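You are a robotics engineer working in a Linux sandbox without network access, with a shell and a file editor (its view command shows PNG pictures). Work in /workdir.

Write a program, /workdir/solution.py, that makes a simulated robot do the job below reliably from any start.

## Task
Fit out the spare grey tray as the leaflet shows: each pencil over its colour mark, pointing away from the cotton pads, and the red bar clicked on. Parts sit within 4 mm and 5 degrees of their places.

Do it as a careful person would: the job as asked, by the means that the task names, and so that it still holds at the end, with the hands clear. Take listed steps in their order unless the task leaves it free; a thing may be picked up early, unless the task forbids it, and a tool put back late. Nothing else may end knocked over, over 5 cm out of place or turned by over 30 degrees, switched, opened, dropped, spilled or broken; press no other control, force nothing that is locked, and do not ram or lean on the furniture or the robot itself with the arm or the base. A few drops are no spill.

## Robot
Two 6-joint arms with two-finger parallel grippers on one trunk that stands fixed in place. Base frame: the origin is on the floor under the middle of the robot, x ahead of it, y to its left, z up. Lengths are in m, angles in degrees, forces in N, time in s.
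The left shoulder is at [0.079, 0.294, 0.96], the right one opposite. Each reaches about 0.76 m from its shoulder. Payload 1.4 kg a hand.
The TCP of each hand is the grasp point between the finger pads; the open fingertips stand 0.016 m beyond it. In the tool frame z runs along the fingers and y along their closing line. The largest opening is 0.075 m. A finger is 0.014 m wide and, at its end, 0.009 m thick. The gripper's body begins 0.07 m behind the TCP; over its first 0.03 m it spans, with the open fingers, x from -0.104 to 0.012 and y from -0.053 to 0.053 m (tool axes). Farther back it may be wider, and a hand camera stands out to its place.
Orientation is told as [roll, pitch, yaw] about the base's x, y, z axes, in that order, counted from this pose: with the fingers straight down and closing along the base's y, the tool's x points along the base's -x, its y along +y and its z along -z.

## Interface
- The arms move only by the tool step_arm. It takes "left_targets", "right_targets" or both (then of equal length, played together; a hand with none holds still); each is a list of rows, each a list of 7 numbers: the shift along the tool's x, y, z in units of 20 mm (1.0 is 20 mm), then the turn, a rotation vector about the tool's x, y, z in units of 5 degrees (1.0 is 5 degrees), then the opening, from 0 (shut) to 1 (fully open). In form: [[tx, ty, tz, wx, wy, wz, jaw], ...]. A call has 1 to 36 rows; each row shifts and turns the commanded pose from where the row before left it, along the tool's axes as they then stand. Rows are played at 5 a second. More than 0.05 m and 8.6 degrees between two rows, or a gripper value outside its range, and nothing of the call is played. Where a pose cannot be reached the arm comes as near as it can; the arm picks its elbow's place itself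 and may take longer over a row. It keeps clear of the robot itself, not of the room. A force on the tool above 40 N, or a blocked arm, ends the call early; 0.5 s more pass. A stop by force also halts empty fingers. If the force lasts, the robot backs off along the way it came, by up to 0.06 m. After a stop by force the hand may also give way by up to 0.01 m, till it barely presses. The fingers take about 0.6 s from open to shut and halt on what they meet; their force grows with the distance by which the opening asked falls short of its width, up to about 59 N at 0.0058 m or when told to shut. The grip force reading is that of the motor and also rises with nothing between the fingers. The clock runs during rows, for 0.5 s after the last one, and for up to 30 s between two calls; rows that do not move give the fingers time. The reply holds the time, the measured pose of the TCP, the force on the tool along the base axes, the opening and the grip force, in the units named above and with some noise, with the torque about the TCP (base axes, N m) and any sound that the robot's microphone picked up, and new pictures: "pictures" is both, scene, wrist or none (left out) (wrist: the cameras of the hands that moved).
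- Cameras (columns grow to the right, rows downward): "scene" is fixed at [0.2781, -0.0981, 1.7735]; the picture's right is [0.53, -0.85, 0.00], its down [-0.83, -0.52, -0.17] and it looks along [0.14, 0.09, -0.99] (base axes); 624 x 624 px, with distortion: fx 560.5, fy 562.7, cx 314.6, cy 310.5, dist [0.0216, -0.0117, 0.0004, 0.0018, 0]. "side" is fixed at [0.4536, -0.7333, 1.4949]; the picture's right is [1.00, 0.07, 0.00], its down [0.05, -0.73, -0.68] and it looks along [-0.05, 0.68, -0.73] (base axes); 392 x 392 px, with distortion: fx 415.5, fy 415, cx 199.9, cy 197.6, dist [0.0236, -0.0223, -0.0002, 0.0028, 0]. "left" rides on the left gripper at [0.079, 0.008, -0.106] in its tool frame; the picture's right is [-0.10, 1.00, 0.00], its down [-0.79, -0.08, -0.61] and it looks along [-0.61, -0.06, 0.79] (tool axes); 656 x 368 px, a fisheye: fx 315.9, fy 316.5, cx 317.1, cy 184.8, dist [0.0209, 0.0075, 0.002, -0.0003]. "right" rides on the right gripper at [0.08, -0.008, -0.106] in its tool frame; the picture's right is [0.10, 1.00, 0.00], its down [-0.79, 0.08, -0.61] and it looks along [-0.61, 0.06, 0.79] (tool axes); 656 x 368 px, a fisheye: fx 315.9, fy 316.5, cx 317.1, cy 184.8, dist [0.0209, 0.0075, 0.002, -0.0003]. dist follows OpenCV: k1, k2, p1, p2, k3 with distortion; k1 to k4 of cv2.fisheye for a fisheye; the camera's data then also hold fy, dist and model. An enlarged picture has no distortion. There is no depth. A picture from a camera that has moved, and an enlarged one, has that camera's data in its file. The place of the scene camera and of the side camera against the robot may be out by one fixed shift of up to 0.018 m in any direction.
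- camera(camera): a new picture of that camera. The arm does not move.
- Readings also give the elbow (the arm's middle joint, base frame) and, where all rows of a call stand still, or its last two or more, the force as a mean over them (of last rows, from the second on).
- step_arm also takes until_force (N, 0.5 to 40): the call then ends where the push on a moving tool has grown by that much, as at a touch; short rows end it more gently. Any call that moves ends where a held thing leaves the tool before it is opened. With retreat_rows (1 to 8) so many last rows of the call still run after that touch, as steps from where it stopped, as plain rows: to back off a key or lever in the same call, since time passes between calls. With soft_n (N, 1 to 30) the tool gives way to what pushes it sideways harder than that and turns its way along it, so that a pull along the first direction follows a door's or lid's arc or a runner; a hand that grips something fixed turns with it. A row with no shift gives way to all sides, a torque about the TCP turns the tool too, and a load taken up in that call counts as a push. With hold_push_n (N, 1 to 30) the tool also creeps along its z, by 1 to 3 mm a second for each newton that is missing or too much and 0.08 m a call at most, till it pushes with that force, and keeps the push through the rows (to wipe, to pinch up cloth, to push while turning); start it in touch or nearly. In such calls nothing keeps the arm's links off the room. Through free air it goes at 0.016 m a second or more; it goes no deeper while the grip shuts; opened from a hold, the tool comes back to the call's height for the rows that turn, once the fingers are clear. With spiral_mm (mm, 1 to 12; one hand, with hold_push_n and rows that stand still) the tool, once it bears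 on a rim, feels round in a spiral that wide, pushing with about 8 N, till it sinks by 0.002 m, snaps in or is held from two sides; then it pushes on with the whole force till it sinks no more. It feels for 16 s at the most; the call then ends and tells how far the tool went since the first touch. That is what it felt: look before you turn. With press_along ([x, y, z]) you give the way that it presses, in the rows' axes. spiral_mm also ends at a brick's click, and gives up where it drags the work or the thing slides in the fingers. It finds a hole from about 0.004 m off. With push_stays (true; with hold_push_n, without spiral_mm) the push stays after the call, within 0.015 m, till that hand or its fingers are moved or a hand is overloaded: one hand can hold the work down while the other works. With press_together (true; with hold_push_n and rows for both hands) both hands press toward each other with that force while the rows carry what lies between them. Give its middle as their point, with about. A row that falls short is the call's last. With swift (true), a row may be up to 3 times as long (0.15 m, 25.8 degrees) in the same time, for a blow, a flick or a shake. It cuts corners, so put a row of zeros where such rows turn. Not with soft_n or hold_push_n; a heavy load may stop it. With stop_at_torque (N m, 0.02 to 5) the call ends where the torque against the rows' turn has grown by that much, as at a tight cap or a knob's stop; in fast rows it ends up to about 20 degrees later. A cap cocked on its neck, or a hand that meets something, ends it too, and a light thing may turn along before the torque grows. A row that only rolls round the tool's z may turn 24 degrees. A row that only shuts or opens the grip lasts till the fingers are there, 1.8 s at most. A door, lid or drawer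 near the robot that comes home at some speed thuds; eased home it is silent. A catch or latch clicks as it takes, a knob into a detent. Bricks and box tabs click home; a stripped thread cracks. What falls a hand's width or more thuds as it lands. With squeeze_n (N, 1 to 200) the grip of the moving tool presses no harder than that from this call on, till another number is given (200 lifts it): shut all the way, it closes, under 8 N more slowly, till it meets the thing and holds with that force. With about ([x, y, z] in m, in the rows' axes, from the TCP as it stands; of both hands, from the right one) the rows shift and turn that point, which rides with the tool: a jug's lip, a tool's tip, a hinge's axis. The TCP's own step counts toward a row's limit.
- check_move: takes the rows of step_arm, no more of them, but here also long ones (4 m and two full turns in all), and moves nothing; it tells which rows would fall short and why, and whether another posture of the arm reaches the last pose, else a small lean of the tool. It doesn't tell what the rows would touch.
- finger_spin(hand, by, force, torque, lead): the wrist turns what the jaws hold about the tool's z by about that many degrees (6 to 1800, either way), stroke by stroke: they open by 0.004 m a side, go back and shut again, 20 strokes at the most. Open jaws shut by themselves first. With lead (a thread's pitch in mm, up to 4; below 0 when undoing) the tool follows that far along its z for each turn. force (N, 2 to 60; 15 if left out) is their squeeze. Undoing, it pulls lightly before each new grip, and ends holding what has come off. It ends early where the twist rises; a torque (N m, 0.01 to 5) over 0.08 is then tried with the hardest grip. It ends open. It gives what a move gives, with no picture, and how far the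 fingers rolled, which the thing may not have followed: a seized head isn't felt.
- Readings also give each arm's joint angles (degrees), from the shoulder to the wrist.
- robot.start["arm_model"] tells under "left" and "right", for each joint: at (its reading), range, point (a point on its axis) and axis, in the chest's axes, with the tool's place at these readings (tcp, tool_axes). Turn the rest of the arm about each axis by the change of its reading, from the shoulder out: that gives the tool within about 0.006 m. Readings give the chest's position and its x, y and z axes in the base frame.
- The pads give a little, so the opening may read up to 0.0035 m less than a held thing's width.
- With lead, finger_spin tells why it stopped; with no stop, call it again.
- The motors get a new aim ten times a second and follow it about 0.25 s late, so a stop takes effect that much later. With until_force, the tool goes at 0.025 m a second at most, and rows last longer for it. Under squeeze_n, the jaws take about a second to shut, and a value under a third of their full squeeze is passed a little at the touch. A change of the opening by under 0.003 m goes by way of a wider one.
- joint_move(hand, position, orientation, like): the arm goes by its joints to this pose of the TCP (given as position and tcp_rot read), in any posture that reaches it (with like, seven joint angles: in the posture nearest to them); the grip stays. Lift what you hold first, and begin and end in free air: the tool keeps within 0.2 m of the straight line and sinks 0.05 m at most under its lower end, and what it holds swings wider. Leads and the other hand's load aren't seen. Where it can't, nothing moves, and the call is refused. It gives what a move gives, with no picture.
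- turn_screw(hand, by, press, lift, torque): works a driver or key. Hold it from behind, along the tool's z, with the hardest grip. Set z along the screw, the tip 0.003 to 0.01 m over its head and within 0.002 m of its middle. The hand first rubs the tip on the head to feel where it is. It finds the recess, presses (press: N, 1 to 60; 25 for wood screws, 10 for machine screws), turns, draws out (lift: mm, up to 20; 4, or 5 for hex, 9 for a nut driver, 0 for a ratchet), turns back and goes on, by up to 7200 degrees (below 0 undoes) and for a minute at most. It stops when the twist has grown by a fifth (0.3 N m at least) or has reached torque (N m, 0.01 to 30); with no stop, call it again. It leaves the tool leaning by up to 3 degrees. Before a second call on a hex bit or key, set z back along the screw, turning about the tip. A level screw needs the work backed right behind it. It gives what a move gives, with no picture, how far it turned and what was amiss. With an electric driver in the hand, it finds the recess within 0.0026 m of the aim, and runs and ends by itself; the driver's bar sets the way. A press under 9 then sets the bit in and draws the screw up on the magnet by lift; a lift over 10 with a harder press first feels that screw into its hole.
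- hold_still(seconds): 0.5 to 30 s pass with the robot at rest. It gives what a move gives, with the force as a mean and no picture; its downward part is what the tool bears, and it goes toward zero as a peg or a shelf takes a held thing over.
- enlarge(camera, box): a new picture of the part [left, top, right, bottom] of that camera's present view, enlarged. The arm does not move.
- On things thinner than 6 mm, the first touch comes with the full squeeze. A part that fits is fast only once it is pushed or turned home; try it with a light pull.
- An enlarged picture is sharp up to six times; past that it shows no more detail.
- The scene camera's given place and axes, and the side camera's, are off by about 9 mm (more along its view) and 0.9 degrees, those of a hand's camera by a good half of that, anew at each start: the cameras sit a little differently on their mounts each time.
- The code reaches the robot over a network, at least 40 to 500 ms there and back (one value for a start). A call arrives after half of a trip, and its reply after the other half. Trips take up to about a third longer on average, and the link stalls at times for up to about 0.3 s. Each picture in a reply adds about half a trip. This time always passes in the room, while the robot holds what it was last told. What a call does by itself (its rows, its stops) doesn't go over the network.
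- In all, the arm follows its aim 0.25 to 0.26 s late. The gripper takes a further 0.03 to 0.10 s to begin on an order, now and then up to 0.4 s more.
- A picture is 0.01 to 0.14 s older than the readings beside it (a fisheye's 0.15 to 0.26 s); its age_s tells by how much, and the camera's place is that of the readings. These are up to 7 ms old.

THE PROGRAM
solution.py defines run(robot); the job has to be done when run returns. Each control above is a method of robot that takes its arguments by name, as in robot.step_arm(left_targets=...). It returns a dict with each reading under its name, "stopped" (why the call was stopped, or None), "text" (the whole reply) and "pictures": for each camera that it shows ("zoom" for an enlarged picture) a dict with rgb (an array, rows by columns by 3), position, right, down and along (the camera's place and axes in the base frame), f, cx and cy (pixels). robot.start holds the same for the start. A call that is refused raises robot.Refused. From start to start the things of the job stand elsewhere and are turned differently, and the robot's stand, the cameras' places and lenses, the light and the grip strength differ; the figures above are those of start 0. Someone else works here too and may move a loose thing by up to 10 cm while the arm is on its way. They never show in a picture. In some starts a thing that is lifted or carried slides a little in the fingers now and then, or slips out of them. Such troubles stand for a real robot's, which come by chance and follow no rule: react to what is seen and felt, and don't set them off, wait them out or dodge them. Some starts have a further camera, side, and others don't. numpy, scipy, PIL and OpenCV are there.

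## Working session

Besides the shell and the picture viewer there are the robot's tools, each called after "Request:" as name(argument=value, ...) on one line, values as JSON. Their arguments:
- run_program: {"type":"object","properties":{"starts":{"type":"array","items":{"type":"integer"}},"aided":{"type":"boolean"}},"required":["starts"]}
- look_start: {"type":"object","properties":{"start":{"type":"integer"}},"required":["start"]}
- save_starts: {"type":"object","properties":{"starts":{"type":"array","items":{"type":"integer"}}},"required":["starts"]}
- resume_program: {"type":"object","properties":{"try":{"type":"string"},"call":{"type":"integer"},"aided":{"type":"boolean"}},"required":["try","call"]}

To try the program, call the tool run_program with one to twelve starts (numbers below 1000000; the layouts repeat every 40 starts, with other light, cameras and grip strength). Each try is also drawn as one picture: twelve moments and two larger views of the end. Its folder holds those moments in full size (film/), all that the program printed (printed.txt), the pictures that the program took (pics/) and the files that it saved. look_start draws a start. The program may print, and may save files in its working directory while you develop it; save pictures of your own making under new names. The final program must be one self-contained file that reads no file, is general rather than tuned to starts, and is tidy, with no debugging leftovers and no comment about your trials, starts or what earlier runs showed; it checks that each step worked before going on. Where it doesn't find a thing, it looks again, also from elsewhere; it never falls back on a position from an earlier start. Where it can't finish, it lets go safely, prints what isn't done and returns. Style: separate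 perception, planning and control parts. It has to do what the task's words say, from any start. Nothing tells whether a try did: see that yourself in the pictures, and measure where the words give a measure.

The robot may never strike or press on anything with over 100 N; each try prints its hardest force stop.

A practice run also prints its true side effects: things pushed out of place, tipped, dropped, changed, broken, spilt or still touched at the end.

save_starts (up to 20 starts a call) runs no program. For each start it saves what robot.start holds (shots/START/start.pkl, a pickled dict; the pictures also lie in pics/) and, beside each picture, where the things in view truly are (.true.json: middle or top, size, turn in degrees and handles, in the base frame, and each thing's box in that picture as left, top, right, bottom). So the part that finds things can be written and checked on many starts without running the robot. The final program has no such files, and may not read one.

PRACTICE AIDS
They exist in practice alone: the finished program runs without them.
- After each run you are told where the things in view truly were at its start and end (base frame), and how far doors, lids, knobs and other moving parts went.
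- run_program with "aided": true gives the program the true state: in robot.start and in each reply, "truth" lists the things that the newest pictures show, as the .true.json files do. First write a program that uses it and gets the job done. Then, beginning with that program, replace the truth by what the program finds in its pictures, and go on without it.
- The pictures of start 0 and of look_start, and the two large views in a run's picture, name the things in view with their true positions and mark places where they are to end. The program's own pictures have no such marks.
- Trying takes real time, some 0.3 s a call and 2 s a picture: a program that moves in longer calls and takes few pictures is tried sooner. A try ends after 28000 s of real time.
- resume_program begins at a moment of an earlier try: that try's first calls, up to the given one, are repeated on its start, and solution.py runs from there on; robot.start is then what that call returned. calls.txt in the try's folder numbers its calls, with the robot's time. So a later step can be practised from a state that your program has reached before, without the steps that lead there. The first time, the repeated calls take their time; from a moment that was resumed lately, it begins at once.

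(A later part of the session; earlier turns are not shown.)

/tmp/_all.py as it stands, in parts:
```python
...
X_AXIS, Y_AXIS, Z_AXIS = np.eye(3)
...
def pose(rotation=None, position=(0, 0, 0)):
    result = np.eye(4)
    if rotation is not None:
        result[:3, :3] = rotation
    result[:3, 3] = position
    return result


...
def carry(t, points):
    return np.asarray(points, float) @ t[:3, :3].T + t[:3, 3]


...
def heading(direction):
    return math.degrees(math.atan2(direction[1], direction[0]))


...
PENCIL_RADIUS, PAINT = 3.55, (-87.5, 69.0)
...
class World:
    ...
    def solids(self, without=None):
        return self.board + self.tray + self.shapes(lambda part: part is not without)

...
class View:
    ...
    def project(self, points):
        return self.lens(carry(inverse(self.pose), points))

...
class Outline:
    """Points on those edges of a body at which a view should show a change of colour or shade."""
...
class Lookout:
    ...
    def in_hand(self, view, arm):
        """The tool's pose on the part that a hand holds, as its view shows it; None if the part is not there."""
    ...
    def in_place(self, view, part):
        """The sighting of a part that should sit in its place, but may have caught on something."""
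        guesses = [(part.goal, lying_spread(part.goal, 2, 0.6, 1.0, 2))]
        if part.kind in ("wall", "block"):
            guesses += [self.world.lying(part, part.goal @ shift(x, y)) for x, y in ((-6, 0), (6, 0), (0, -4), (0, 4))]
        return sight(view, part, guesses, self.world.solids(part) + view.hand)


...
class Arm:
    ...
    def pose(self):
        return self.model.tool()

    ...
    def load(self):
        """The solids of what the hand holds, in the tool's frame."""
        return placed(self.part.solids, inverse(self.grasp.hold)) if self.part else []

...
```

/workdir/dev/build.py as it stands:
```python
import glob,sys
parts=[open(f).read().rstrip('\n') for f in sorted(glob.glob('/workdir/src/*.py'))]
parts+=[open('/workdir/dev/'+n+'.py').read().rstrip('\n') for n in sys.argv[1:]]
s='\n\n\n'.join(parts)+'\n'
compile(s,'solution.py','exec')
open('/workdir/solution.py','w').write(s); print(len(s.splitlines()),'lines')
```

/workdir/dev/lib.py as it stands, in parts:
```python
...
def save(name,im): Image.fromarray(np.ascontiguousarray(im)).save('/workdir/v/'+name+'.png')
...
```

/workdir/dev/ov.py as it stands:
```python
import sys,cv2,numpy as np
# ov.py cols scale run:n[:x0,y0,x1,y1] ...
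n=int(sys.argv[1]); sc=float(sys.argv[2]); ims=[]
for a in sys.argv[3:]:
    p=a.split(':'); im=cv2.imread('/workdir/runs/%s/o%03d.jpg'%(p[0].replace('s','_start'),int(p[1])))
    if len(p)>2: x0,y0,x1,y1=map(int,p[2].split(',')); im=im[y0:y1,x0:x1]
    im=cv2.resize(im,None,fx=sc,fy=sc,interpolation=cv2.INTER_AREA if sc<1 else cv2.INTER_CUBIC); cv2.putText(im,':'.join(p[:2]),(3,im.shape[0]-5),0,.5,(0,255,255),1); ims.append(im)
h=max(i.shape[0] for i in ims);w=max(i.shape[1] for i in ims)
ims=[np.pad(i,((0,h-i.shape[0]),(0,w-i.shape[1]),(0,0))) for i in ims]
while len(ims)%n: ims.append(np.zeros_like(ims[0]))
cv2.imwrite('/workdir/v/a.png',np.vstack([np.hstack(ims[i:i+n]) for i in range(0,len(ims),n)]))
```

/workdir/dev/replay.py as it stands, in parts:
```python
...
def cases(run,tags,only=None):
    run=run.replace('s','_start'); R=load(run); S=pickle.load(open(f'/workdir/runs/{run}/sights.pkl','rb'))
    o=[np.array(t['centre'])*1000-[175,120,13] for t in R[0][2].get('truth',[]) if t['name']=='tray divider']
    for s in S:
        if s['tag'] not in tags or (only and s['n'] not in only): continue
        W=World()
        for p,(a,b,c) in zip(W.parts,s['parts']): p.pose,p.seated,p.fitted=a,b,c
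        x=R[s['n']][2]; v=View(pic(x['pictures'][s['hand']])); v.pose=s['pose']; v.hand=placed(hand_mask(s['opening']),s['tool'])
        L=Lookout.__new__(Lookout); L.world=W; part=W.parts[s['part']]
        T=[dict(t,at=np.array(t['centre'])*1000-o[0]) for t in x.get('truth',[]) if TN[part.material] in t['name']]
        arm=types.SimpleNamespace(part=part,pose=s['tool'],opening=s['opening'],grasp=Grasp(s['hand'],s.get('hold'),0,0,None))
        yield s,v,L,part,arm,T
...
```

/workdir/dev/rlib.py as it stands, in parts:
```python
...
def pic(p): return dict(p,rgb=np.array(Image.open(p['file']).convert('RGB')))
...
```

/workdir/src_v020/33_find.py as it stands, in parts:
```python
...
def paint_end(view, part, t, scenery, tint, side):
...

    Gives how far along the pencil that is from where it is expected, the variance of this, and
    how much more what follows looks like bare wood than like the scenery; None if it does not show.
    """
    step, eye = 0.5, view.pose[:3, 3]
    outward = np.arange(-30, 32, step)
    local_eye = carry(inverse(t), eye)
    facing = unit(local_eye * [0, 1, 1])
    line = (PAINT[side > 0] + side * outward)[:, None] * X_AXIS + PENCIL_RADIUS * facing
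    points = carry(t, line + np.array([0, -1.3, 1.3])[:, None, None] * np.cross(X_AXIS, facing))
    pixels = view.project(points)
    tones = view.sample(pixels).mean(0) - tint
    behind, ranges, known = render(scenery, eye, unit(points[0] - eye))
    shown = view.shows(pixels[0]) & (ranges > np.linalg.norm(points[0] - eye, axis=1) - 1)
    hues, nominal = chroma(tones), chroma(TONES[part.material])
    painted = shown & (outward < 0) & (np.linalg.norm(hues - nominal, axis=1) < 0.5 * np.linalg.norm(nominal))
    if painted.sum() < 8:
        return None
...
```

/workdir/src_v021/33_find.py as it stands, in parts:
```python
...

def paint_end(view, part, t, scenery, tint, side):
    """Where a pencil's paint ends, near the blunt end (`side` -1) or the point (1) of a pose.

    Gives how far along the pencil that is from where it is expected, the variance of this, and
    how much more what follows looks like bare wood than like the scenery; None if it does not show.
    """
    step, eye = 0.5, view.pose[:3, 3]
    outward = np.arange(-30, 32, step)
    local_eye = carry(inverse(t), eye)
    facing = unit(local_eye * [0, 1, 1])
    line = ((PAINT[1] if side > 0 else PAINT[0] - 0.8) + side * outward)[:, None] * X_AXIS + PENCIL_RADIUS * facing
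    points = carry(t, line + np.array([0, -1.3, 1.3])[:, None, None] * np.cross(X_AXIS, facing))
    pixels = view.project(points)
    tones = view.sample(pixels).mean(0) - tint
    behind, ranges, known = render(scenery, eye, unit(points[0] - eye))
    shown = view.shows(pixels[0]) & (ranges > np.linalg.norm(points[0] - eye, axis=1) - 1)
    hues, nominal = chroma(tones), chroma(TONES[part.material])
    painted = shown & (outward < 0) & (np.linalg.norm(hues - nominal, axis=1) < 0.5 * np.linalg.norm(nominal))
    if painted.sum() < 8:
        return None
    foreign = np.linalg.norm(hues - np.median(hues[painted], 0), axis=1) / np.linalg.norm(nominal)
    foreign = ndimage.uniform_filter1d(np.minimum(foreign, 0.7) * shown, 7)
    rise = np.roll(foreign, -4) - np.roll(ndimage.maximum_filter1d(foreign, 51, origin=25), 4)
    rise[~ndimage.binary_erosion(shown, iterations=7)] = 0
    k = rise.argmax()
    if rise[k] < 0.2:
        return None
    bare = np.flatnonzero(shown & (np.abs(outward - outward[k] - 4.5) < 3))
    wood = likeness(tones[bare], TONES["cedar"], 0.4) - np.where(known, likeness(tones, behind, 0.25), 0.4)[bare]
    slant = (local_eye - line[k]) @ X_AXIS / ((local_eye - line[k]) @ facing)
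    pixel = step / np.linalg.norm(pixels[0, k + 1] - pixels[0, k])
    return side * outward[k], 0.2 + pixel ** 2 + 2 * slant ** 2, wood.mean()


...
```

```bash
cd /workdir && cat > dev/r20.py <<'E'
exec(open('/workdir/dev/replay.py').read())
out=[]; run=sys.argv[1]
_pe=paint_end; ENDS={}
def paint_end(view,part,t,scenery,tint,side):
    r=_pe(view,part,t,scenery,tint,side); ENDS[side]=(r,t); return r
for st in sys.argv[3:]:
    R=load(run+'_start'+st); tray={}; last=None
    for i,(n,k,x) in enumerate(R):
        for q in x.get('truth') or []:
            if q['name']=='spare grey tray': last=np.array(q['centre'])*1000
        tray[i]=last
    o=[np.array(t['centre'])*1000-[175,120,13] for t in R[0][2]['truth'] if t['name']=='tray divider'][0]
    for s,v,L,part,arm,T in cases(run+'s'+st,('in_hand','in_place')):
        if part.kind!='pencil' or not T: continue
        ENDS.clear()
        if s['tag']=='in_hand': L.in_hand(v,arm)
        else: L.in_place(v,part)
        ty=T[0]['at'][1]+o[1]-tray[s['n']][1]
        for side,(r,t) in ENDS.items():
            if r and t[1,0]<-.99 and abs(t[1,3]+58)<14:
                end=carry(t,(PAINT[1] if side>0 else PAINT[0],0,0)); eye=v.pose[:3,3]; px=v.project(end)
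                out.append(dict(st=st,n=s['n'],tag=s['tag'],c=part.material,hand=s['hand'],side=side,err=ty-carry(t,(r[0],0,0))[1],var=r[1],sl=(end-eye)[1]/np.hypot(*(end-eye)[[0,2]]),rng=np.linalg.norm(end-eye),look=heading(v.pose[:3,2]),px=px,dz=T[0]['at'][2]-t[2,3],tray=tray[s['n']][1]-o[1]))
pickle.dump(out,open(sys.argv[2],'wb'))
E
(python dev/r20.py 022 /tmp/e1.pkl 1 2 3 5 7 & python dev/r20.py 022 /tmp/e2.pkl 8 9 10 12 14; wait) 2>&1 | tail; cat > dev/r21.py <<'E'
import pickle,numpy as np
O=pickle.load(open('/tmp/e1.pkl','rb'))+pickle.load(open('/tmp/e2.pkl','rb'))
def kind(o): return o['tag'],o['side'],'side' if abs(np.sin(np.radians(o['look'])))<.6 else 'along', 'near' if abs(o['sl'])<.5 else 'mid' if abs(o['sl'])<1 else 'far'
for k in sorted({kind(o) for o in O}):
    A=[o for o in O if kind(o)==k]; e=np.array([o['err'] for o in A]); st=np.array([o['st'] for o in A])
    w=np.concatenate([e[st==s]-e[st==s].mean() for s in set(st)])
    print(k,len(A),'mean %.2f sd %.2f within %.2f'%(e.mean(),e.std(),np.sqrt((w**2).sum()/max(len(w)-len(set(st)),1))),'max %.1f %.1f'%(e.min(),e.max()),' '.join('%s:%.1f'%(s,e[st==s].mean()) for s in sorted(set(st),key=int)) if len(A)>15 else '')
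E
python dev/r21.py
```

```text
('in_hand', -1, 'along', 'mid') 4 mean -1.30 sd 0.88 within 0.00 max -2.7 -0.3 
('in_hand', -1, 'along', 'near') 65 mean 0.49 sd 0.92 within 0.95 max -1.5 2.6 1:0.0 2:0.2 3:0.5 5:0.6 7:0.9 8:0.9 9:0.5 10:0.8 12:0.1 14:0.7
('in_hand', 1, 'along', 'mid') 6 mean -0.42 sd 1.01 within 0.88 max -1.5 1.5 
('in_hand', 1, 'along', 'near') 2 mean -0.17 sd 0.65 within 0.91 max -0.8 0.5 
('in_place', -1, 'along', 'far') 38 mean 1.40 sd 1.93 within 1.65 max -1.5 8.5 2:0.9 7:-0.1 9:1.8 12:3.6 14:0.8
('in_place', -1, 'along', 'mid') 51 mean 1.36 sd 2.50 within 1.80 max -1.8 14.5 1:4.0 2:0.7 3:0.4 9:0.1 12:4.9
('in_place', -1, 'along', 'near') 44 mean 1.12 sd 1.00 within 0.95 max -0.1 4.9 1:1.9 2:1.6 3:0.8 5:0.9 7:1.1 8:1.8 9:2.0 10:1.4 12:0.4 14:0.5
('in_place', -1, 'side', 'mid') 86 mean 0.24 sd 0.90 within 0.73 max -1.5 2.2 1:0.4 3:0.8 5:0.7 7:-0.6 10:0.7
('in_place', -1, 'side', 'near') 99 mean 0.59 sd 2.43 within 2.32 max -6.5 18.8 1:0.3 2:-0.1 3:0.5 5:0.2 7:-0.1 8:1.1 9:0.2 10:0.4 12:3.5 14:0.1
('in_place', 1, 'along', 'far') 42 mean -0.29 sd 0.99 within 1.01 max -2.3 1.9 1:-0.3 2:-0.7 3:0.4 5:-0.4 7:0.3 8:0.8 10:-0.2 12:-0.8 14:-0.0
('in_place', 1, 'along', 'mid') 75 mean -0.32 sd 0.95 within 0.82 max -3.2 1.4 2:0.4 3:0.0 5:1.3 7:-1.4 8:-0.2 9:-0.4 12:-0.5 14:-0.4
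('in_place', 1, 'along', 'near') 45 mean 0.04 sd 0.81 within 0.79 max -2.0 1.7 2:-0.1 3:0.2 7:0.9 9:0.0 12:-0.2
('in_place', 1, 'side', 'mid') 3 mean 0.05 sd 0.34 within 0.46 max -0.3 0.5 
('in_place', 1, 'side', 'near') 162 mean 0.34 sd 1.58 within 1.45 max -6.5 12.2 1:0.3 2:0.6 3:0.6 5:0.3 7:-0.8 8:1.1 9:0.8 10:-0.0 12:2.4 14:-0.1
```

```bash
cd /workdir && cat > dev/r22.py <<'E'
import pickle,numpy as np
np.set_printoptions(precision=2,suppress=True,linewidth=170)
O=pickle.load(open('/tmp/e1.pkl','rb'))+pickle.load(open('/tmp/e2.pkl','rb'))
print(sorted({(o['st'],o['n']) for o in O if abs(o['err'])>3.4}))
def along(o): return abs(np.sin(np.radians(o['look'])))>=.6
for tag,side,al in (('in_hand',-1,1),('in_place',-1,1),('in_place',-1,0),('in_place',1,1),('in_place',1,0)):
    A=[o for o in O if o['tag']==tag and o['side']==side and along(o)==al and abs(o['err'])<3.5]
    e=np.array([o['err'] for o in A]); sl=np.array([o['sl'] for o in A])
    print(tag,side,al,len(A),'sd %.2f'%e.std(),' '.join('sl%.1f:%.1f/%.1f(%d)'%(a,e[m].mean(),e[m].std(),m.sum()) for a,b in zip((-3,-1,-.6,-.35,-.15,.15,.35,.6,1),(-1,-.6,-.35,-.15,.15,.35,.6,1,3)) for m in [(sl>=a)&(sl<b)] if m.sum()>2))
    print('    colour',' '.join('%s:%.1f'%(c[:3],e[m].mean()) for c in 'pink purple blue turquoise green yellow orange red'.split() for m in [np.array([o['c']==c for o in A])] if m.any()),'| tray',' '.join('%d:%.1f(%d)'%(t,e[m].mean(),m.sum()) for t in (-2,-1,0,1) for m in [np.array([round(o['tray'])==t for o in A])] if m.any()), '| dz %.1f %.1f'%(np.mean([o['dz'] for o in A]),np.std([o['dz'] for o in A])))
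E
python dev/r22.py
```

```text
[('1', 217), ('12', 357), ('12', 467), ('12', 482), ('12', 498), ('12', 522), ('12', 535), ('12', 549), ('12', 596), ('12', 626), ('12', 840), ('12', 883), ('12', 898), ('12', 900), ('12', 1003), ('12', 1019), ('8', 315), ('8', 317)]
in_hand -1 1 69 sd 1.01 sl-1.0:-1.3/0.9(4) sl-0.6:0.3/1.1(18) sl-0.3:0.6/0.9(39) sl-0.1:0.4/0.7(8)
    colour pin:-0.1 pur:1.0 blu:0.7 tur:1.1 gre:0.6 yel:0.1 ora:-0.1 red:-0.7 | tray -1:0.4(21) 0:0.5(37) 1:-0.3(11) | dz 1.2 1.2
in_place -1 1 120 sd 0.87 sl-0.3:1.4/0.9(12) sl-0.1:0.9/0.8(31) sl0.6:0.6/0.9(44) sl1.0:0.8/0.8(33)
    colour pin:0.2 pur:1.0 blu:0.8 tur:1.3 gre:0.7 yel:0.7 ora:0.3 red:1.1 | tray -1:1.0(25) 0:0.7(54) 1:0.8(41) | dz 0.3 0.1
in_place -1 0 180 sd 0.81 sl-0.1:0.2/0.5(3) sl0.1:0.7/0.5(6) sl0.3:0.1/0.8(128) sl0.6:0.7/0.7(43)
    colour pin:-0.4 pur:0.3 blu:0.3 tur:0.4 gre:0.2 yel:0.1 ora:-0.1 red:0.6 | tray -2:1.4(1) -1:0.6(26) 0:0.5(93) 1:-0.3(60) | dz 0.3 0.0
in_place 1 1 162 sd 0.94 sl-3.0:-0.3/1.0(42) sl-1.0:-0.3/1.0(74) sl-0.1:-0.1/0.8(38) sl0.1:0.8/0.3(3) sl0.3:0.7/0.7(5)
    colour pin:0.6 pur:-0.1 blu:-0.9 tur:-0.6 gre:-0.6 yel:0.3 ora:-0.0 red:0.3 | tray -1:-0.0(36) 0:-0.1(86) 1:-0.6(40) | dz 0.3 0.1
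in_place 1 0 162 sd 0.98 sl-1.0:0.0/0.3(3) sl-0.6:0.6/0.8(24) sl-0.3:0.7/0.9(75) sl-0.1:-0.4/0.7(60)
    colour pin:0.6 pur:-0.1 blu:-0.1 tur:-0.3 gre:-0.7 yel:0.5 ora:1.2 red:1.3 | tray -2:2.4(1) -1:0.5(22) 0:0.5(86) 1:-0.3(53) | dz 0.3 0.0
```

```bash
cd /workdir && grep -E "^\[(357|467|482|498|840|883|1003) " runs/022_start12/out.txt | cut -c1-150; grep -E "^\[(315|317) " runs/022_start8/out.txt | cut -c1-150; python dev/ov.py 2 0.6 022s12:357 022s12:467 022s8:315 022s8:317
```

```text
[357 816]  look r 0.87 998  (0.2 0.6 0.2) open 75.2
[357 816]   in_place red pencil sh 1.00 n 76 g 0.70 d (-5.9 -0.3 -0.1 -0.0 0.1 -0.1)   TRUE-est (-0.5 1.1 0.4) tilt 22 h10
[357 816]   SLIDE -5.9
[467 1034]  look r 0.89 732  (0.5 -0.1 -0.3) open 74.6
[467 1034]   in_place red pencil sh 1.00 n 77 g 0.67 d (-4.8 -0.1 -0.1 0.1 -0.1 -0.1)   TRUE-est (-0.6 -0.8 0.4) tilt 22 h10
[482 1062]  look r 0.89 720  (0.5 -0.4 -0.5) open 75.2
[482 1062]   in_place red pencil sh 0.99 n 77 g 0.67 d (-7.0 -0.1 -0.1 0.1 0.2 0.0)   TRUE-est (-0.6 -1.0 0.4) tilt 23 h10
[498 1095]  look r 0.87 699  (0.6 -0.2 0.1) open 74.7
[498 1095]   in_place red pencil sh 1.00 n 76 g 0.68 d (-5.3 -0.1 -0.1 0.1 -0.1 -0.2)   TRUE-est (-0.7 -0.3 0.4) tilt 23 h10
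[840 1785]  look r 0.83 1038  (-0.4 -0.6 0.3) open 75.0
[840 1785]   in_place orange pencil sh 0.95 n 57 g 0.63 d (4.5 0.3 -0.0 -0.1 -0.2 0.3)   TRUE-est (-0.5 -0.5 0.3) tilt 157 h10
[840 1785]   SLIDE 4.5
[883 1870]  look r 0.87 727  (0.2 -1.0 -0.1) open 75.2
[883 1870]   in_place orange pencil sh 0.97 n 71 g 0.65 d (3.0 -0.2 -0.2 0.1 0.2 -0.1)   TRUE-est (-1.1 -1.0 0.5) tilt 143 h10
[1003 2089]  look r 0.87 1048  (0.9 -0.8 -0.3) open 74.9
[1003 2089]   in_place red pencil sh 0.99 n 76 g 0.66 d (-3.3 0.1 -0.1 0.0 0.1 0.1)   TRUE-est (0.2 -1.3 0.4) tilt 22 h10
[1003 2089]   SLIDE -3.3
[315 776]  look l 0.92 601  (-0.1 -0.7 0.2) open 75.4
[315 776]   in_place red pencil sh 0.97 n 62 g 0.62 d (-2.5 -0.3 -0.1 -0.0 -0.1 -0.3)   TRUE-est (-0.5 4.5 0.4) tilt 15 h8
[317 782]  look l 0.85 997  (-0.6 -0.4 -0.4) open 75.4
[317 782]   in_place red pencil sh 0.97 n 77 g 0.63 d (-3.7 -0.1 -0.1 -0.1 0.1 -0.0)   TRUE-est (-0.6 3.3 0.4) tilt 15 h8
[317 782]   SLIDE -3.7
[317 782] PRINT red pencil: no hand reaches it
[317 782]   free_hands
[317 782] ===== red pencil r928
[317 782]   SLIDE -3.7
[317 782] PRINT red pencil: no hand reaches it
[317 782]   free_hands
[317 782] ===== red pencil r928
[317 782]   SLIDE -3.7
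[317 782] PRINT red pencil: no hand reaches it
[317 782]   free_hands
[317 782] ===== red pencil r928
[317 782]   SLIDE -3.7
[317 782] PRINT red pencil: no hand reaches it
[317 782]   free_hands
[317 782] ===== red pencil r928
[317 782]   SLIDE -3.7
[317 782] PRINT red pencil: no hand reaches it
[317 782]   free_hands
[317 782] ===== red pencil r928
[317 782]   SLIDE -3.7
[317 782] PRINT red pencil: no hand reaches it
[317 782] PRINT Given up at: red pencil
[317 782]   free_hands
```

View /workdir/v/a.png

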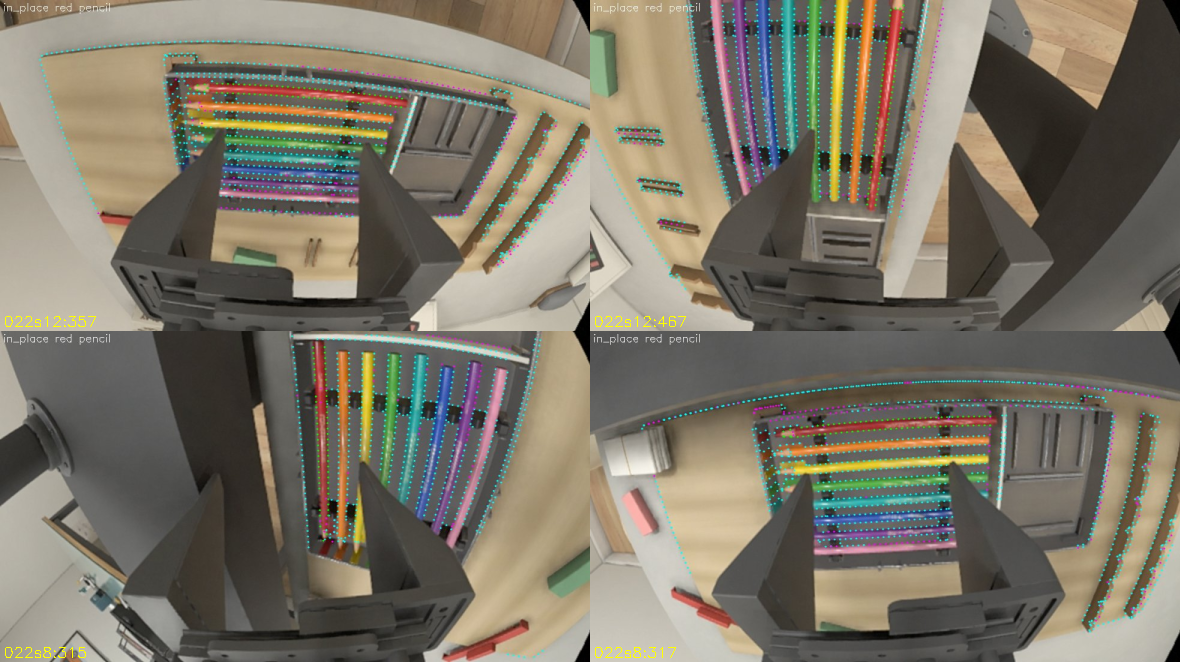

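```bash
cd /workdir && cat > dev/r23.py <<'E'
exec(open('/workdir/dev/replay.py').read())
O=pickle.load(open('/tmp/e1.pkl','rb'))+pickle.load(open('/tmp/e2.pkl','rb'))
rng=np.random.default_rng(1); tiles=[]; RR={}
def pick(side,lo,hi,n):
    A=[o for o in O if o['side']==side and lo<o['sl']<hi and o['rng']<190]; return [A[i] for i in rng.permutation(len(A))[:n]]
for o in pick(-1,-.7,-.3,4)+pick(-1,-.15,.15,4)+pick(-1,.5,1.2,4)+pick(1,-.3,.3,3)+pick(1,-1.2,-.6,3):
    R=RR.setdefault(o['st'],None) or load('022_start'+o['st']); RR[o['st']]=R
    im=pic(R[o['n']][2]['pictures'][o['hand']])['rgb']; x,y=o['px']
    t=cv2.warpAffine(im,np.array([[5,0,100-5*x],[0,5,100-5*y]]),(200,200),flags=cv2.INTER_CUBIC)
    t=np.clip((t/255.)**.75*255,0,255).astype(np.uint8); cv2.putText(t,'%s sl%.1f e%.1f'%(o['tag'][3:],o['sl'],o['err']),(3,14),0,.45,(255,255,255),1); tiles.append(t)
Image.fromarray(np.vstack([np.hstack(tiles[i:i+6]) for i in (0,6,12)])).save('v/a.png')
E
python dev/r23.py
```

```text
Traceback (most recent call last):
  File "/workdir/dev/r23.py", line 11, in <module>
    Image.fromarray(np.vstack([np.hstack(tiles[i:i+6]) for i in (0,6,12)])).save('v/a.png')
                               ~~~~~~~~~^^^^^^^^^^^^^^
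ValueError: need at least one array to concatenate
```

View /workdir/v/a.png

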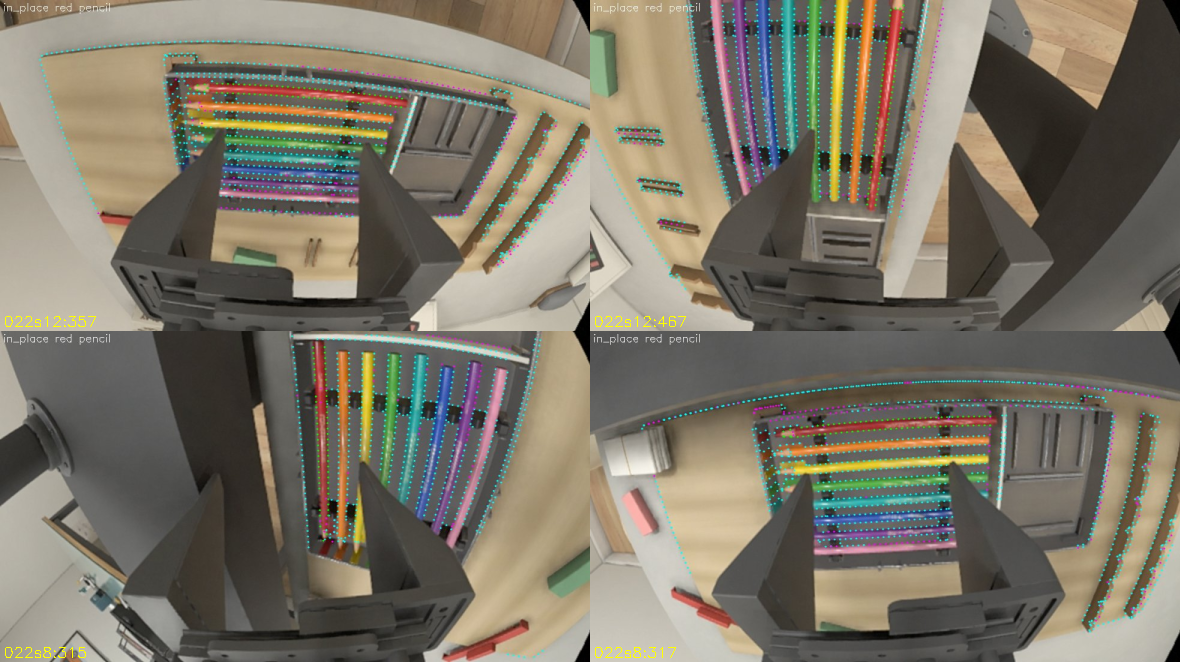

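```bash
cd /workdir && sed -i "s/ and o\['rng'\]<190/ and o['rng']<260/; s/^Image.fromarray/tiles+=[tiles[0]*0]*18\nImage.fromarray/" dev/r23.py && python dev/r23.py
```

```text
(no output)
```

View /workdir/v/a.png

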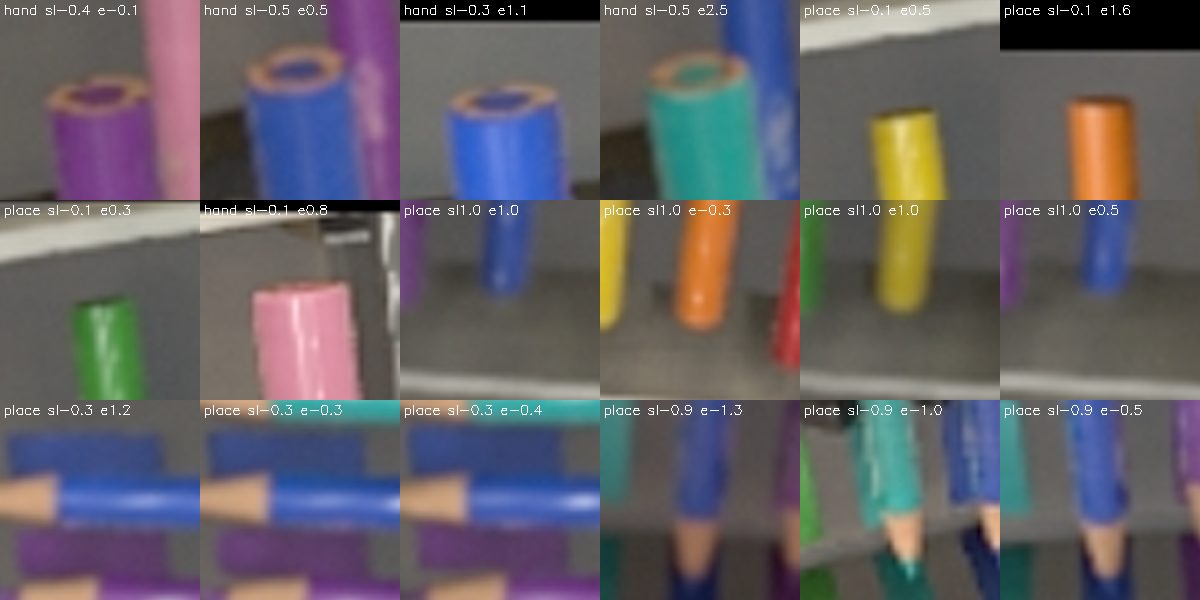

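```bash
cd /workdir && python - <<'E'
p='src/33_find.py'; s=open(p).read()
s=s.replace('''def paint_end(view, part, t, scenery, tint, side):''','''def first_edge(colours):
    """The place, as a fractional index, of the first marked change in a row of colours."""
    change = np.linalg.norm(np.gradient(colours, axis=0), axis=1)
    peak = np.flatnonzero((change >= ndimage.maximum_filter1d(change, 5)) & (change > 0.5 * change.max()))[0]
    near = np.arange(max(peak - 3, 0), min(peak + 4, len(change)))
    return np.average(near, weights=np.maximum(change[near] - 0.6 * change[peak], 1e-9))


def paint_end(view, part, t, scenery, tint, side):''')
s=s.replace('''    step, eye = 0.5, view.pose[:3, 3]
    outward = np.arange(-30, 32, step)''','''    step, eye = 0.25, view.pose[:3, 3]
    outward = np.arange(-30, 32, step)''')
s=s.replace('''    line = ((PAINT[1] if side > 0 else PAINT[0] - 0.8) + side * outward)[:, None] * X_AXIS + PENCIL_RADIUS * facing
    points = carry(t, line + np.array([0, -1.3, 1.3])[:, None, None] * np.cross(X_AXIS, facing))''','''    line = (PAINT[side > 0] + side * outward)[:, None] * X_AXIS + PENCIL_RADIUS * facing
    points = carry(t, line + np.array([0, -1.0, 1.0])[:, None, None] * np.cross(X_AXIS, facing))''')
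s=s.replace('''    if painted.sum() < 8:''','''    if painted.sum() < 16:''')
s=s.replace('''    foreign = ndimage.uniform_filter1d(np.minimum(foreign, 0.7) * shown, 7)
    rise = np.roll(foreign, -4) - np.roll(ndimage.maximum_filter1d(foreign, 51, origin=25), 4)
    rise[~ndimage.binary_erosion(shown, iterations=7)] = 0
    k = rise.argmax()
    if rise[k] < 0.2:
        return None
''','''    foreign = ndimage.uniform_filter1d(np.minimum(foreign, 0.7) * shown, 13)
    rise = np.roll(foreign, -8) - np.roll(ndimage.maximum_filter1d(foreign, 101, origin=50), 8)
    rise[~ndimage.binary_erosion(shown, iterations=14)] = 0
    k = rise.argmax()
    if rise[k] < 0.2:
        return None
    edge = outward[k - 14] + step * first_edge(ndimage.gaussian_filter1d(np.exp(tones), 1.0, axis=0)[k - 14:k + 14])
''')
s=s.replace('''    return side * outward[k], 0.2 + pixel ** 2 + 2 * slant ** 2, wood.mean()''','''    return side * edge, 0.1 + pixel ** 2 / 2 + slant ** 2, wood.mean()''')
open(p,'w').write(s)
E
python dev/build.py; (python dev/r20.py 022 /tmp/e1.pkl 1 2 3 5 7 & python dev/r20.py 022 /tmp/e2.pkl 8 9 10 12 14; wait) 2>&1 | tail; python dev/r22.py
```

```text
2390 lines
[('1', 217), ('12', 357), ('12', 467), ('12', 482), ('12', 498), ('12', 522), ('12', 535), ('12', 549), ('12', 596), ('12', 626), ('12', 840), ('12', 883), ('12', 900), ('12', 1019), ('14', 276), ('8', 317)]
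in_hand -1 1 67 sd 0.73 sl-1.0:0.6/0.8(4) sl-0.6:0.5/0.7(16) sl-0.3:0.3/0.7(39) sl-0.1:-0.1/0.7(8)
    colour pin:0.0 pur:0.4 blu:0.6 tur:0.4 gre:0.3 yel:0.1 ora:0.4 red:0.5 | tray -1:0.5(19) 0:0.4(37) 1:-0.3(11) | dz 1.2 1.2
in_place -1 1 120 sd 0.82 sl-0.3:0.5/0.5(11) sl-0.1:0.6/0.5(31) sl0.6:0.2/0.8(45) sl1.0:0.7/1.0(33)
    colour pin:0.4 pur:0.7 blu:0.6 tur:0.3 gre:0.3 yel:0.4 ora:0.3 red:0.7 | tray -1:1.0(25) 0:0.4(54) 1:0.3(41) | dz 0.3 0.1
in_place -1 0 180 sd 0.57 sl-0.1:-0.0/0.3(3) sl0.1:0.2/0.4(6) sl0.3:-0.1/0.6(128) sl0.6:0.1/0.6(43)
    colour pin:0.0 pur:0.3 blu:0.0 tur:-0.1 gre:-0.0 yel:-0.1 ora:-0.1 red:-0.1 | tray -2:0.4(1) -1:0.2(26) 0:0.2(93) 1:-0.4(60) | dz 0.3 0.0
in_place 1 1 162 sd 0.83 sl-3.0:0.2/0.8(42) sl-1.0:0.3/0.8(74) sl-0.1:0.8/0.8(38) sl0.1:0.2/0.2(3) sl0.3:0.7/0.4(5)
    colour pin:0.4 pur:0.7 blu:0.1 tur:0.5 gre:0.3 yel:-0.0 ora:0.4 red:0.9 | tray -1:0.8(36) 0:0.5(86) 1:-0.1(40) | dz 0.3 0.1
in_place 1 0 158 sd 0.67 sl-1.0:0.2/0.2(3) sl-0.6:0.7/0.5(24) sl-0.3:0.6/0.7(71) sl-0.1:0.3/0.6(60)
    colour pin:0.3 pur:0.8 blu:0.6 tur:0.6 gre:0.3 yel:0.1 ora:0.1 red:0.7 | tray -2:2.5(1) -1:0.7(21) 0:0.7(84) 1:0.1(52) | dz 0.3 0.0
```

```bash
cd /workdir && for s in 3 7 2 10; do echo "# $s"; grep -E "in_place (green er|pink er|cotton)" runs/022_start$s/out.txt | cut -c1-150 | head -12; done
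```

```text
# 3
[415 938]   in_place cotton pads sh 1.00 n 45 g 0.81 d (-3.5 0.3 -0.6 -0.0 1.4 0.1)   TRUE-est (-1.2 0.5 -0.0) tilt 0 h25
[417 943]   in_place cotton pads sh 0.93 n 50 g 0.73 d (-3.1 1.3 -0.6 -0.4 1.0 -0.8)   TRUE-est (-0.2 0.1 0.0) tilt 0 h25
[439 995]   in_place cotton pads sh 0.98 n 42 g 0.68 d (1.2 0.3 -0.4 -0.1 -1.9 0.3)   TRUE-est (-0.2 -1.2 -0.2) tilt 0 h25
[461 1055]   in_place green eraser sh 0.82 n 23 g 0.72 d (2.3 0.8 0.0 -0.0 0.1 -0.1)   TRUE-est (-1.3 1.7 3.4) tilt 18 h22
[463 1063]   in_place green eraser sh 0.50 n 18 g 0.63 d (1.0 -0.4 -0.0 0.0 0.0 -0.0)   TRUE-est (-0.0 2.9 3.4) tilt 18 h22
[516 1179]   in_place pink eraser sh 1.00 n 22 g 0.95 d (0.2 0.7 -0.0 -0.0 0.0 0.1)   TRUE-est (-1.2 0.8 -0.6) tilt 0 h15
[518 1186]   in_place pink eraser sh 0.95 n 38 g 0.78 d (-0.1 1.5 -0.2 -0.2 0.0 0.8)   TRUE-est (-0.9 -0.0 -0.4) tilt 0 h15
[528 1209]   in_place cotton pads sh 0.79 n 46 g 0.76 d (0.3 1.1 -0.2 0.0 0.2 0.0)   TRUE-est (0.6 0.7 -0.4) tilt 0 h25
[528 1209]   in_place green eraser sh 0.48 n 21 g 0.48 d (2.5 -3.1 -0.2 0.0 -0.1 0.0)   TRUE-est (-1.5 4.6 3.6) tilt 17 h21
[530 1217]   in_place green eraser sh 0.90 n 19 g 0.69 d (1.8 0.4 -0.1 0.0 0.1 0.7)   TRUE-est (-0.8 1.1 3.5) tilt 17 h21
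[530 1217]   in_place pink eraser sh 1.00 n 4 g 0.92 d (-0.0 0.8 -0.0 -0.0 0.0 0.1)   TRUE-est (-1.0 0.7 -0.6) tilt 0 h15
[532 1223]   in_place pink eraser sh 0.95 n 38 g 0.79 d (-0.1 1.6 -0.2 -0.1 0.0 0.7)   TRUE-est (-0.9 -0.1 -0.4) tilt 0 h15
# 7
[351 836]   in_place cotton pads sh 0.84 n 42 g 0.65 d (0.0 -0.8 -0.1 -0.1 0.1 1.4)   TRUE-est (1.7 1.0 3.5) tilt 10 h32
[370 883]   in_place green eraser sh 1.00 n 24 g 0.54 d (-2.5 -0.4 -0.1 0.0 -0.1 0.1)   TRUE-est (0.5 0.9 -0.5) tilt 0 h15
[372 891]   in_place green eraser sh 0.96 n 23 g 0.58 d (-1.9 -1.1 -0.1 0.1 -0.2 0.3)   TRUE-est (-0.1 1.6 -0.5) tilt 0 h15
[419 1002]   in_place pink eraser sh 1.00 n 20 g 0.73 d (-0.1 -1.6 -0.0 0.0 -0.0 1.0)   TRUE-est (-0.9 1.1 -0.6) tilt 0 h15
[421 1010]   in_place pink eraser sh 0.97 n 32 g 0.74 d (-0.6 -2.3 -0.2 0.2 -0.2 0.6)   TRUE-est (-0.4 1.8 -0.4) tilt 0 h15
[427 1027]   in_place cotton pads sh 0.55 n 38 g 0.79 d (1.9 -2.3 0.2 -0.1 -0.1 0.2)   TRUE-est (-0.8 0.1 3.2) tilt 9 h32
[429 1035]   in_place cotton pads sh 0.79 n 44 g 0.61 d (1.8 -2.3 -0.2 -0.1 0.3 0.3)   TRUE-est (-0.8 0.2 3.6) tilt 9 h32
[429 1035]   in_place green eraser sh 1.00 n 21 g 0.47 d (-2.7 -0.8 -0.0 0.0 -0.0 0.2)   TRUE-est (-0.3 1.3 -0.6) tilt 0 h15
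[431 1043]   in_place green eraser sh 0.94 n 30 g 0.56 d (-1.3 -1.1 -0.1 0.2 -0.2 0.1)   TRUE-est (-1.7 1.6 -0.5) tilt 0 h15
[431 1043]   in_place pink eraser sh 1.00 n 20 g 0.76 d (-0.4 -2.1 -0.1 0.1 -0.1 0.7)   TRUE-est (-0.6 1.6 -0.5) tilt 0 h15
[433 1049]   in_place pink eraser sh 0.88 n 29 g 0.74 d (-0.1 -2.3 -0.2 0.2 -0.3 0.5)   TRUE-est (-0.9 1.8 -0.4) tilt 0 h15
[441 1076]   in_place cotton pads sh 0.58 n 40 g 0.78 d (2.0 -2.4 0.1 -0.1 -0.1 0.1)   TRUE-est (-0.9 0.0 3.3) tilt 9 h32
# 2
[501 1160]   in_place cotton pads sh 0.79 n 52 g 0.69 d (-1.2 1.1 -0.3 -0.2 1.2 -0.3)   TRUE-est (0.6 1.2 -0.3) tilt 0 h25
[551 1262]   in_place green eraser sh 1.00 n 20 g 0.50 d (-0.4 -1.6 -0.0 0.0 -0.0 -0.4)   TRUE-est (1.4 2.1 2.4) tilt 13 h20
[553 1269]   in_place green eraser sh 1.00 n 17 g 0.41 d (-0.7 0.2 0.0 0.0 -0.0 -0.0)   TRUE-est (1.7 0.3 2.4) tilt 13 h20
[570 1307]   in_place pink eraser sh 1.00 n 20 g 0.76 d (0.1 -0.3 -0.0 0.0 -0.0 -1.1)   TRUE-est (0.9 0.8 -0.6) tilt 0 h15
[572 1314]   in_place pink eraser sh 1.00 n 28 g 0.73 d (-0.3 -0.3 0.0 0.0 0.1 -1.0)   TRUE-est (1.3 0.8 -0.6) tilt 0 h15
[582 1339]   in_place cotton pads sh 0.74 n 34 g 0.79 d (-1.9 2.3 -0.2 0.0 -0.0 -0.4)   TRUE-est (1.8 0.9 -0.4) tilt 0 h25
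[584 1345]   in_place cotton pads sh 0.65 n 45 g 0.83 d (-2.0 2.5 -0.2 -0.0 -0.1 -0.5)   TRUE-est (2.0 1.0 -0.4) tilt 0 h25
[584 1345]   in_place green eraser sh 0.90 n 19 g 0.28 d (-0.1 -0.2 0.0 0.1 0.0 0.1)   TRUE-est (0.1 0.7 2.4) tilt 13 h20
[586 1353]   in_place green eraser sh 0.52 n 15 g 0.44 d (-0.8 -1.7 -0.1 0.1 -0.0 -0.2)   TRUE-est (0.8 2.2 2.5) tilt 13 h20
[586 1353]   in_place pink eraser sh 0.96 n 27 g 0.78 d (-0.3 -0.7 -0.0 0.0 0.1 -1.1)   TRUE-est (1.3 1.2 -0.6) tilt 0 h15
[620 1418]   in_place cotton pads sh 0.78 n 35 g 0.79 d (-2.0 2.6 -0.3 -0.0 0.0 -0.4)   TRUE-est (1.1 1.0 -0.3) tilt 0 h25
[622 1424]   in_place cotton pads sh 0.65 n 44 g 0.83 d (-2.0 2.7 -0.2 -0.0 -0.1 -0.3)   TRUE-est (1.2 1.0 -0.4) tilt 0 h25
# 10
[285 644]   in_place cotton pads sh 1.00 n 54 g 0.71 d (-2.7 1.3 -0.4 -0.2 1.4 -0.4)   TRUE-est (-0.2 -0.3 -0.2) tilt 0 h25
[287 651]   in_place cotton pads sh 0.74 n 42 g 0.68 d (-2.4 2.4 -0.4 0.1 -0.2 -0.2)   TRUE-est (0.9 -0.6 -0.2) tilt 0 h25
[311 700]   in_place cotton pads sh 0.98 n 62 g 0.80 d (2.3 2.6 -0.4 -0.3 -1.3 0.2)   TRUE-est (0.1 -0.3 -0.2) tilt 0 h25
[313 707]   in_place cotton pads sh 0.64 n 37 g 0.81 d (1.6 3.2 -0.3 0.1 0.2 -0.0)   TRUE-est (0.7 0.4 -0.3) tilt 0 h25
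[330 742]   in_place cotton pads sh 1.00 n 41 g 0.71 d (2.0 1.2 -0.4 -0.1 -1.6 0.5)   TRUE-est (-0.3 -1.0 -0.2) tilt 0 h25
[332 749]   in_place cotton pads sh 0.69 n 46 g 0.82 d (1.0 2.4 -0.2 0.1 0.1 0.2)   TRUE-est (0.9 0.0 -0.4) tilt 0 h25
[356 798]   in_place green eraser sh 0.92 n 11 g 0.82 d (0.0 1.3 0.0 0.0 -0.0 0.2)   TRUE-est (-0.0 -0.8 -0.6) tilt 0 h15
[358 805]   in_place green eraser sh 0.97 n 37 g 0.74 d (0.3 -0.3 -0.1 -0.3 -0.1 0.3)   TRUE-est (-0.3 0.8 -0.5) tilt 0 h15
[377 842]   in_place pink eraser sh 1.00 n 11 g 0.88 d (0.0 0.1 0.0 0.0 -0.0 -0.1)   TRUE-est (1.0 -0.6 -0.6) tilt 0 h15
[379 849]   in_place pink eraser sh 0.97 n 33 g 0.83 d (0.5 -1.1 -0.1 -0.0 0.1 0.1)   TRUE-est (0.5 0.6 -0.5) tilt 0 h15
[391 873]   in_place cotton pads sh 0.67 n 35 g 0.78 d (1.1 2.3 -0.1 -0.1 0.3 0.1)   TRUE-est (0.8 -0.1 -0.5) tilt 0 h25
[393 879]   in_place cotton pads sh 0.69 n 40 g 0.64 d (1.1 2.2 -0.3 0.1 0.1 -0.0)   TRUE-est (0.7 -0.1 -0.3) tilt 0 h25
```

```bash
cd /workdir && cat > dev/r24.py <<'E'
exec(open('/workdir/dev/replay.py').read())
tiles=[]
for a in sys.argv[1:]:
    run,n,name=a.split(':')
    for s,v,L,part,arm,T in cases(run,('in_place',),[int(n)]):
        if not part.name.startswith(name): continue
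        r=L.in_place(v,part); x,y=v.project(part.goal[:3,3]); k=290/(v.focal[0]*(part.half[0]*2+25)/np.linalg.norm(v.pose[:3,3]-part.goal[:3,3]))
        t=cv2.warpAffine(v.rgb.astype(np.uint8),np.array([[k,0,150-k*x],[0,k,150-k*y]]),(300,300),flags=cv2.INTER_CUBIC); t=np.clip((t/255.)**.75*255,0,255).astype(np.uint8)
        for p in v.project(carry(r.pose,Outline(v,part.solids,r.pose,L.world.solids(part)+v.hand).points)): cv2.circle(t,(int(k*(p[0]-x)+150.5),int(k*(p[1]-y)+150.5)),1,(0,255,255),-1)
        cv2.putText(t,'%s tilt %d'%(a[3:],T[0]['tilt'] if T else -1),(3,14),0,.45,(255,255,255),1); tiles.append(t)
n=(len(tiles)+3)//4; tiles+=[tiles[0]*0]*3
Image.fromarray(np.vstack([np.hstack(tiles[4*i:4*i+4]) for i in range(n)])).save('v/a.png')
E
python dev/r24.py 022s3:461:gr 022s3:463:gr 022s2:551:gr 022s2:553:gr 022s7:351:co 022s7:429:co 022s10:311:co 022s10:313:co
```

```text
(no output)
```

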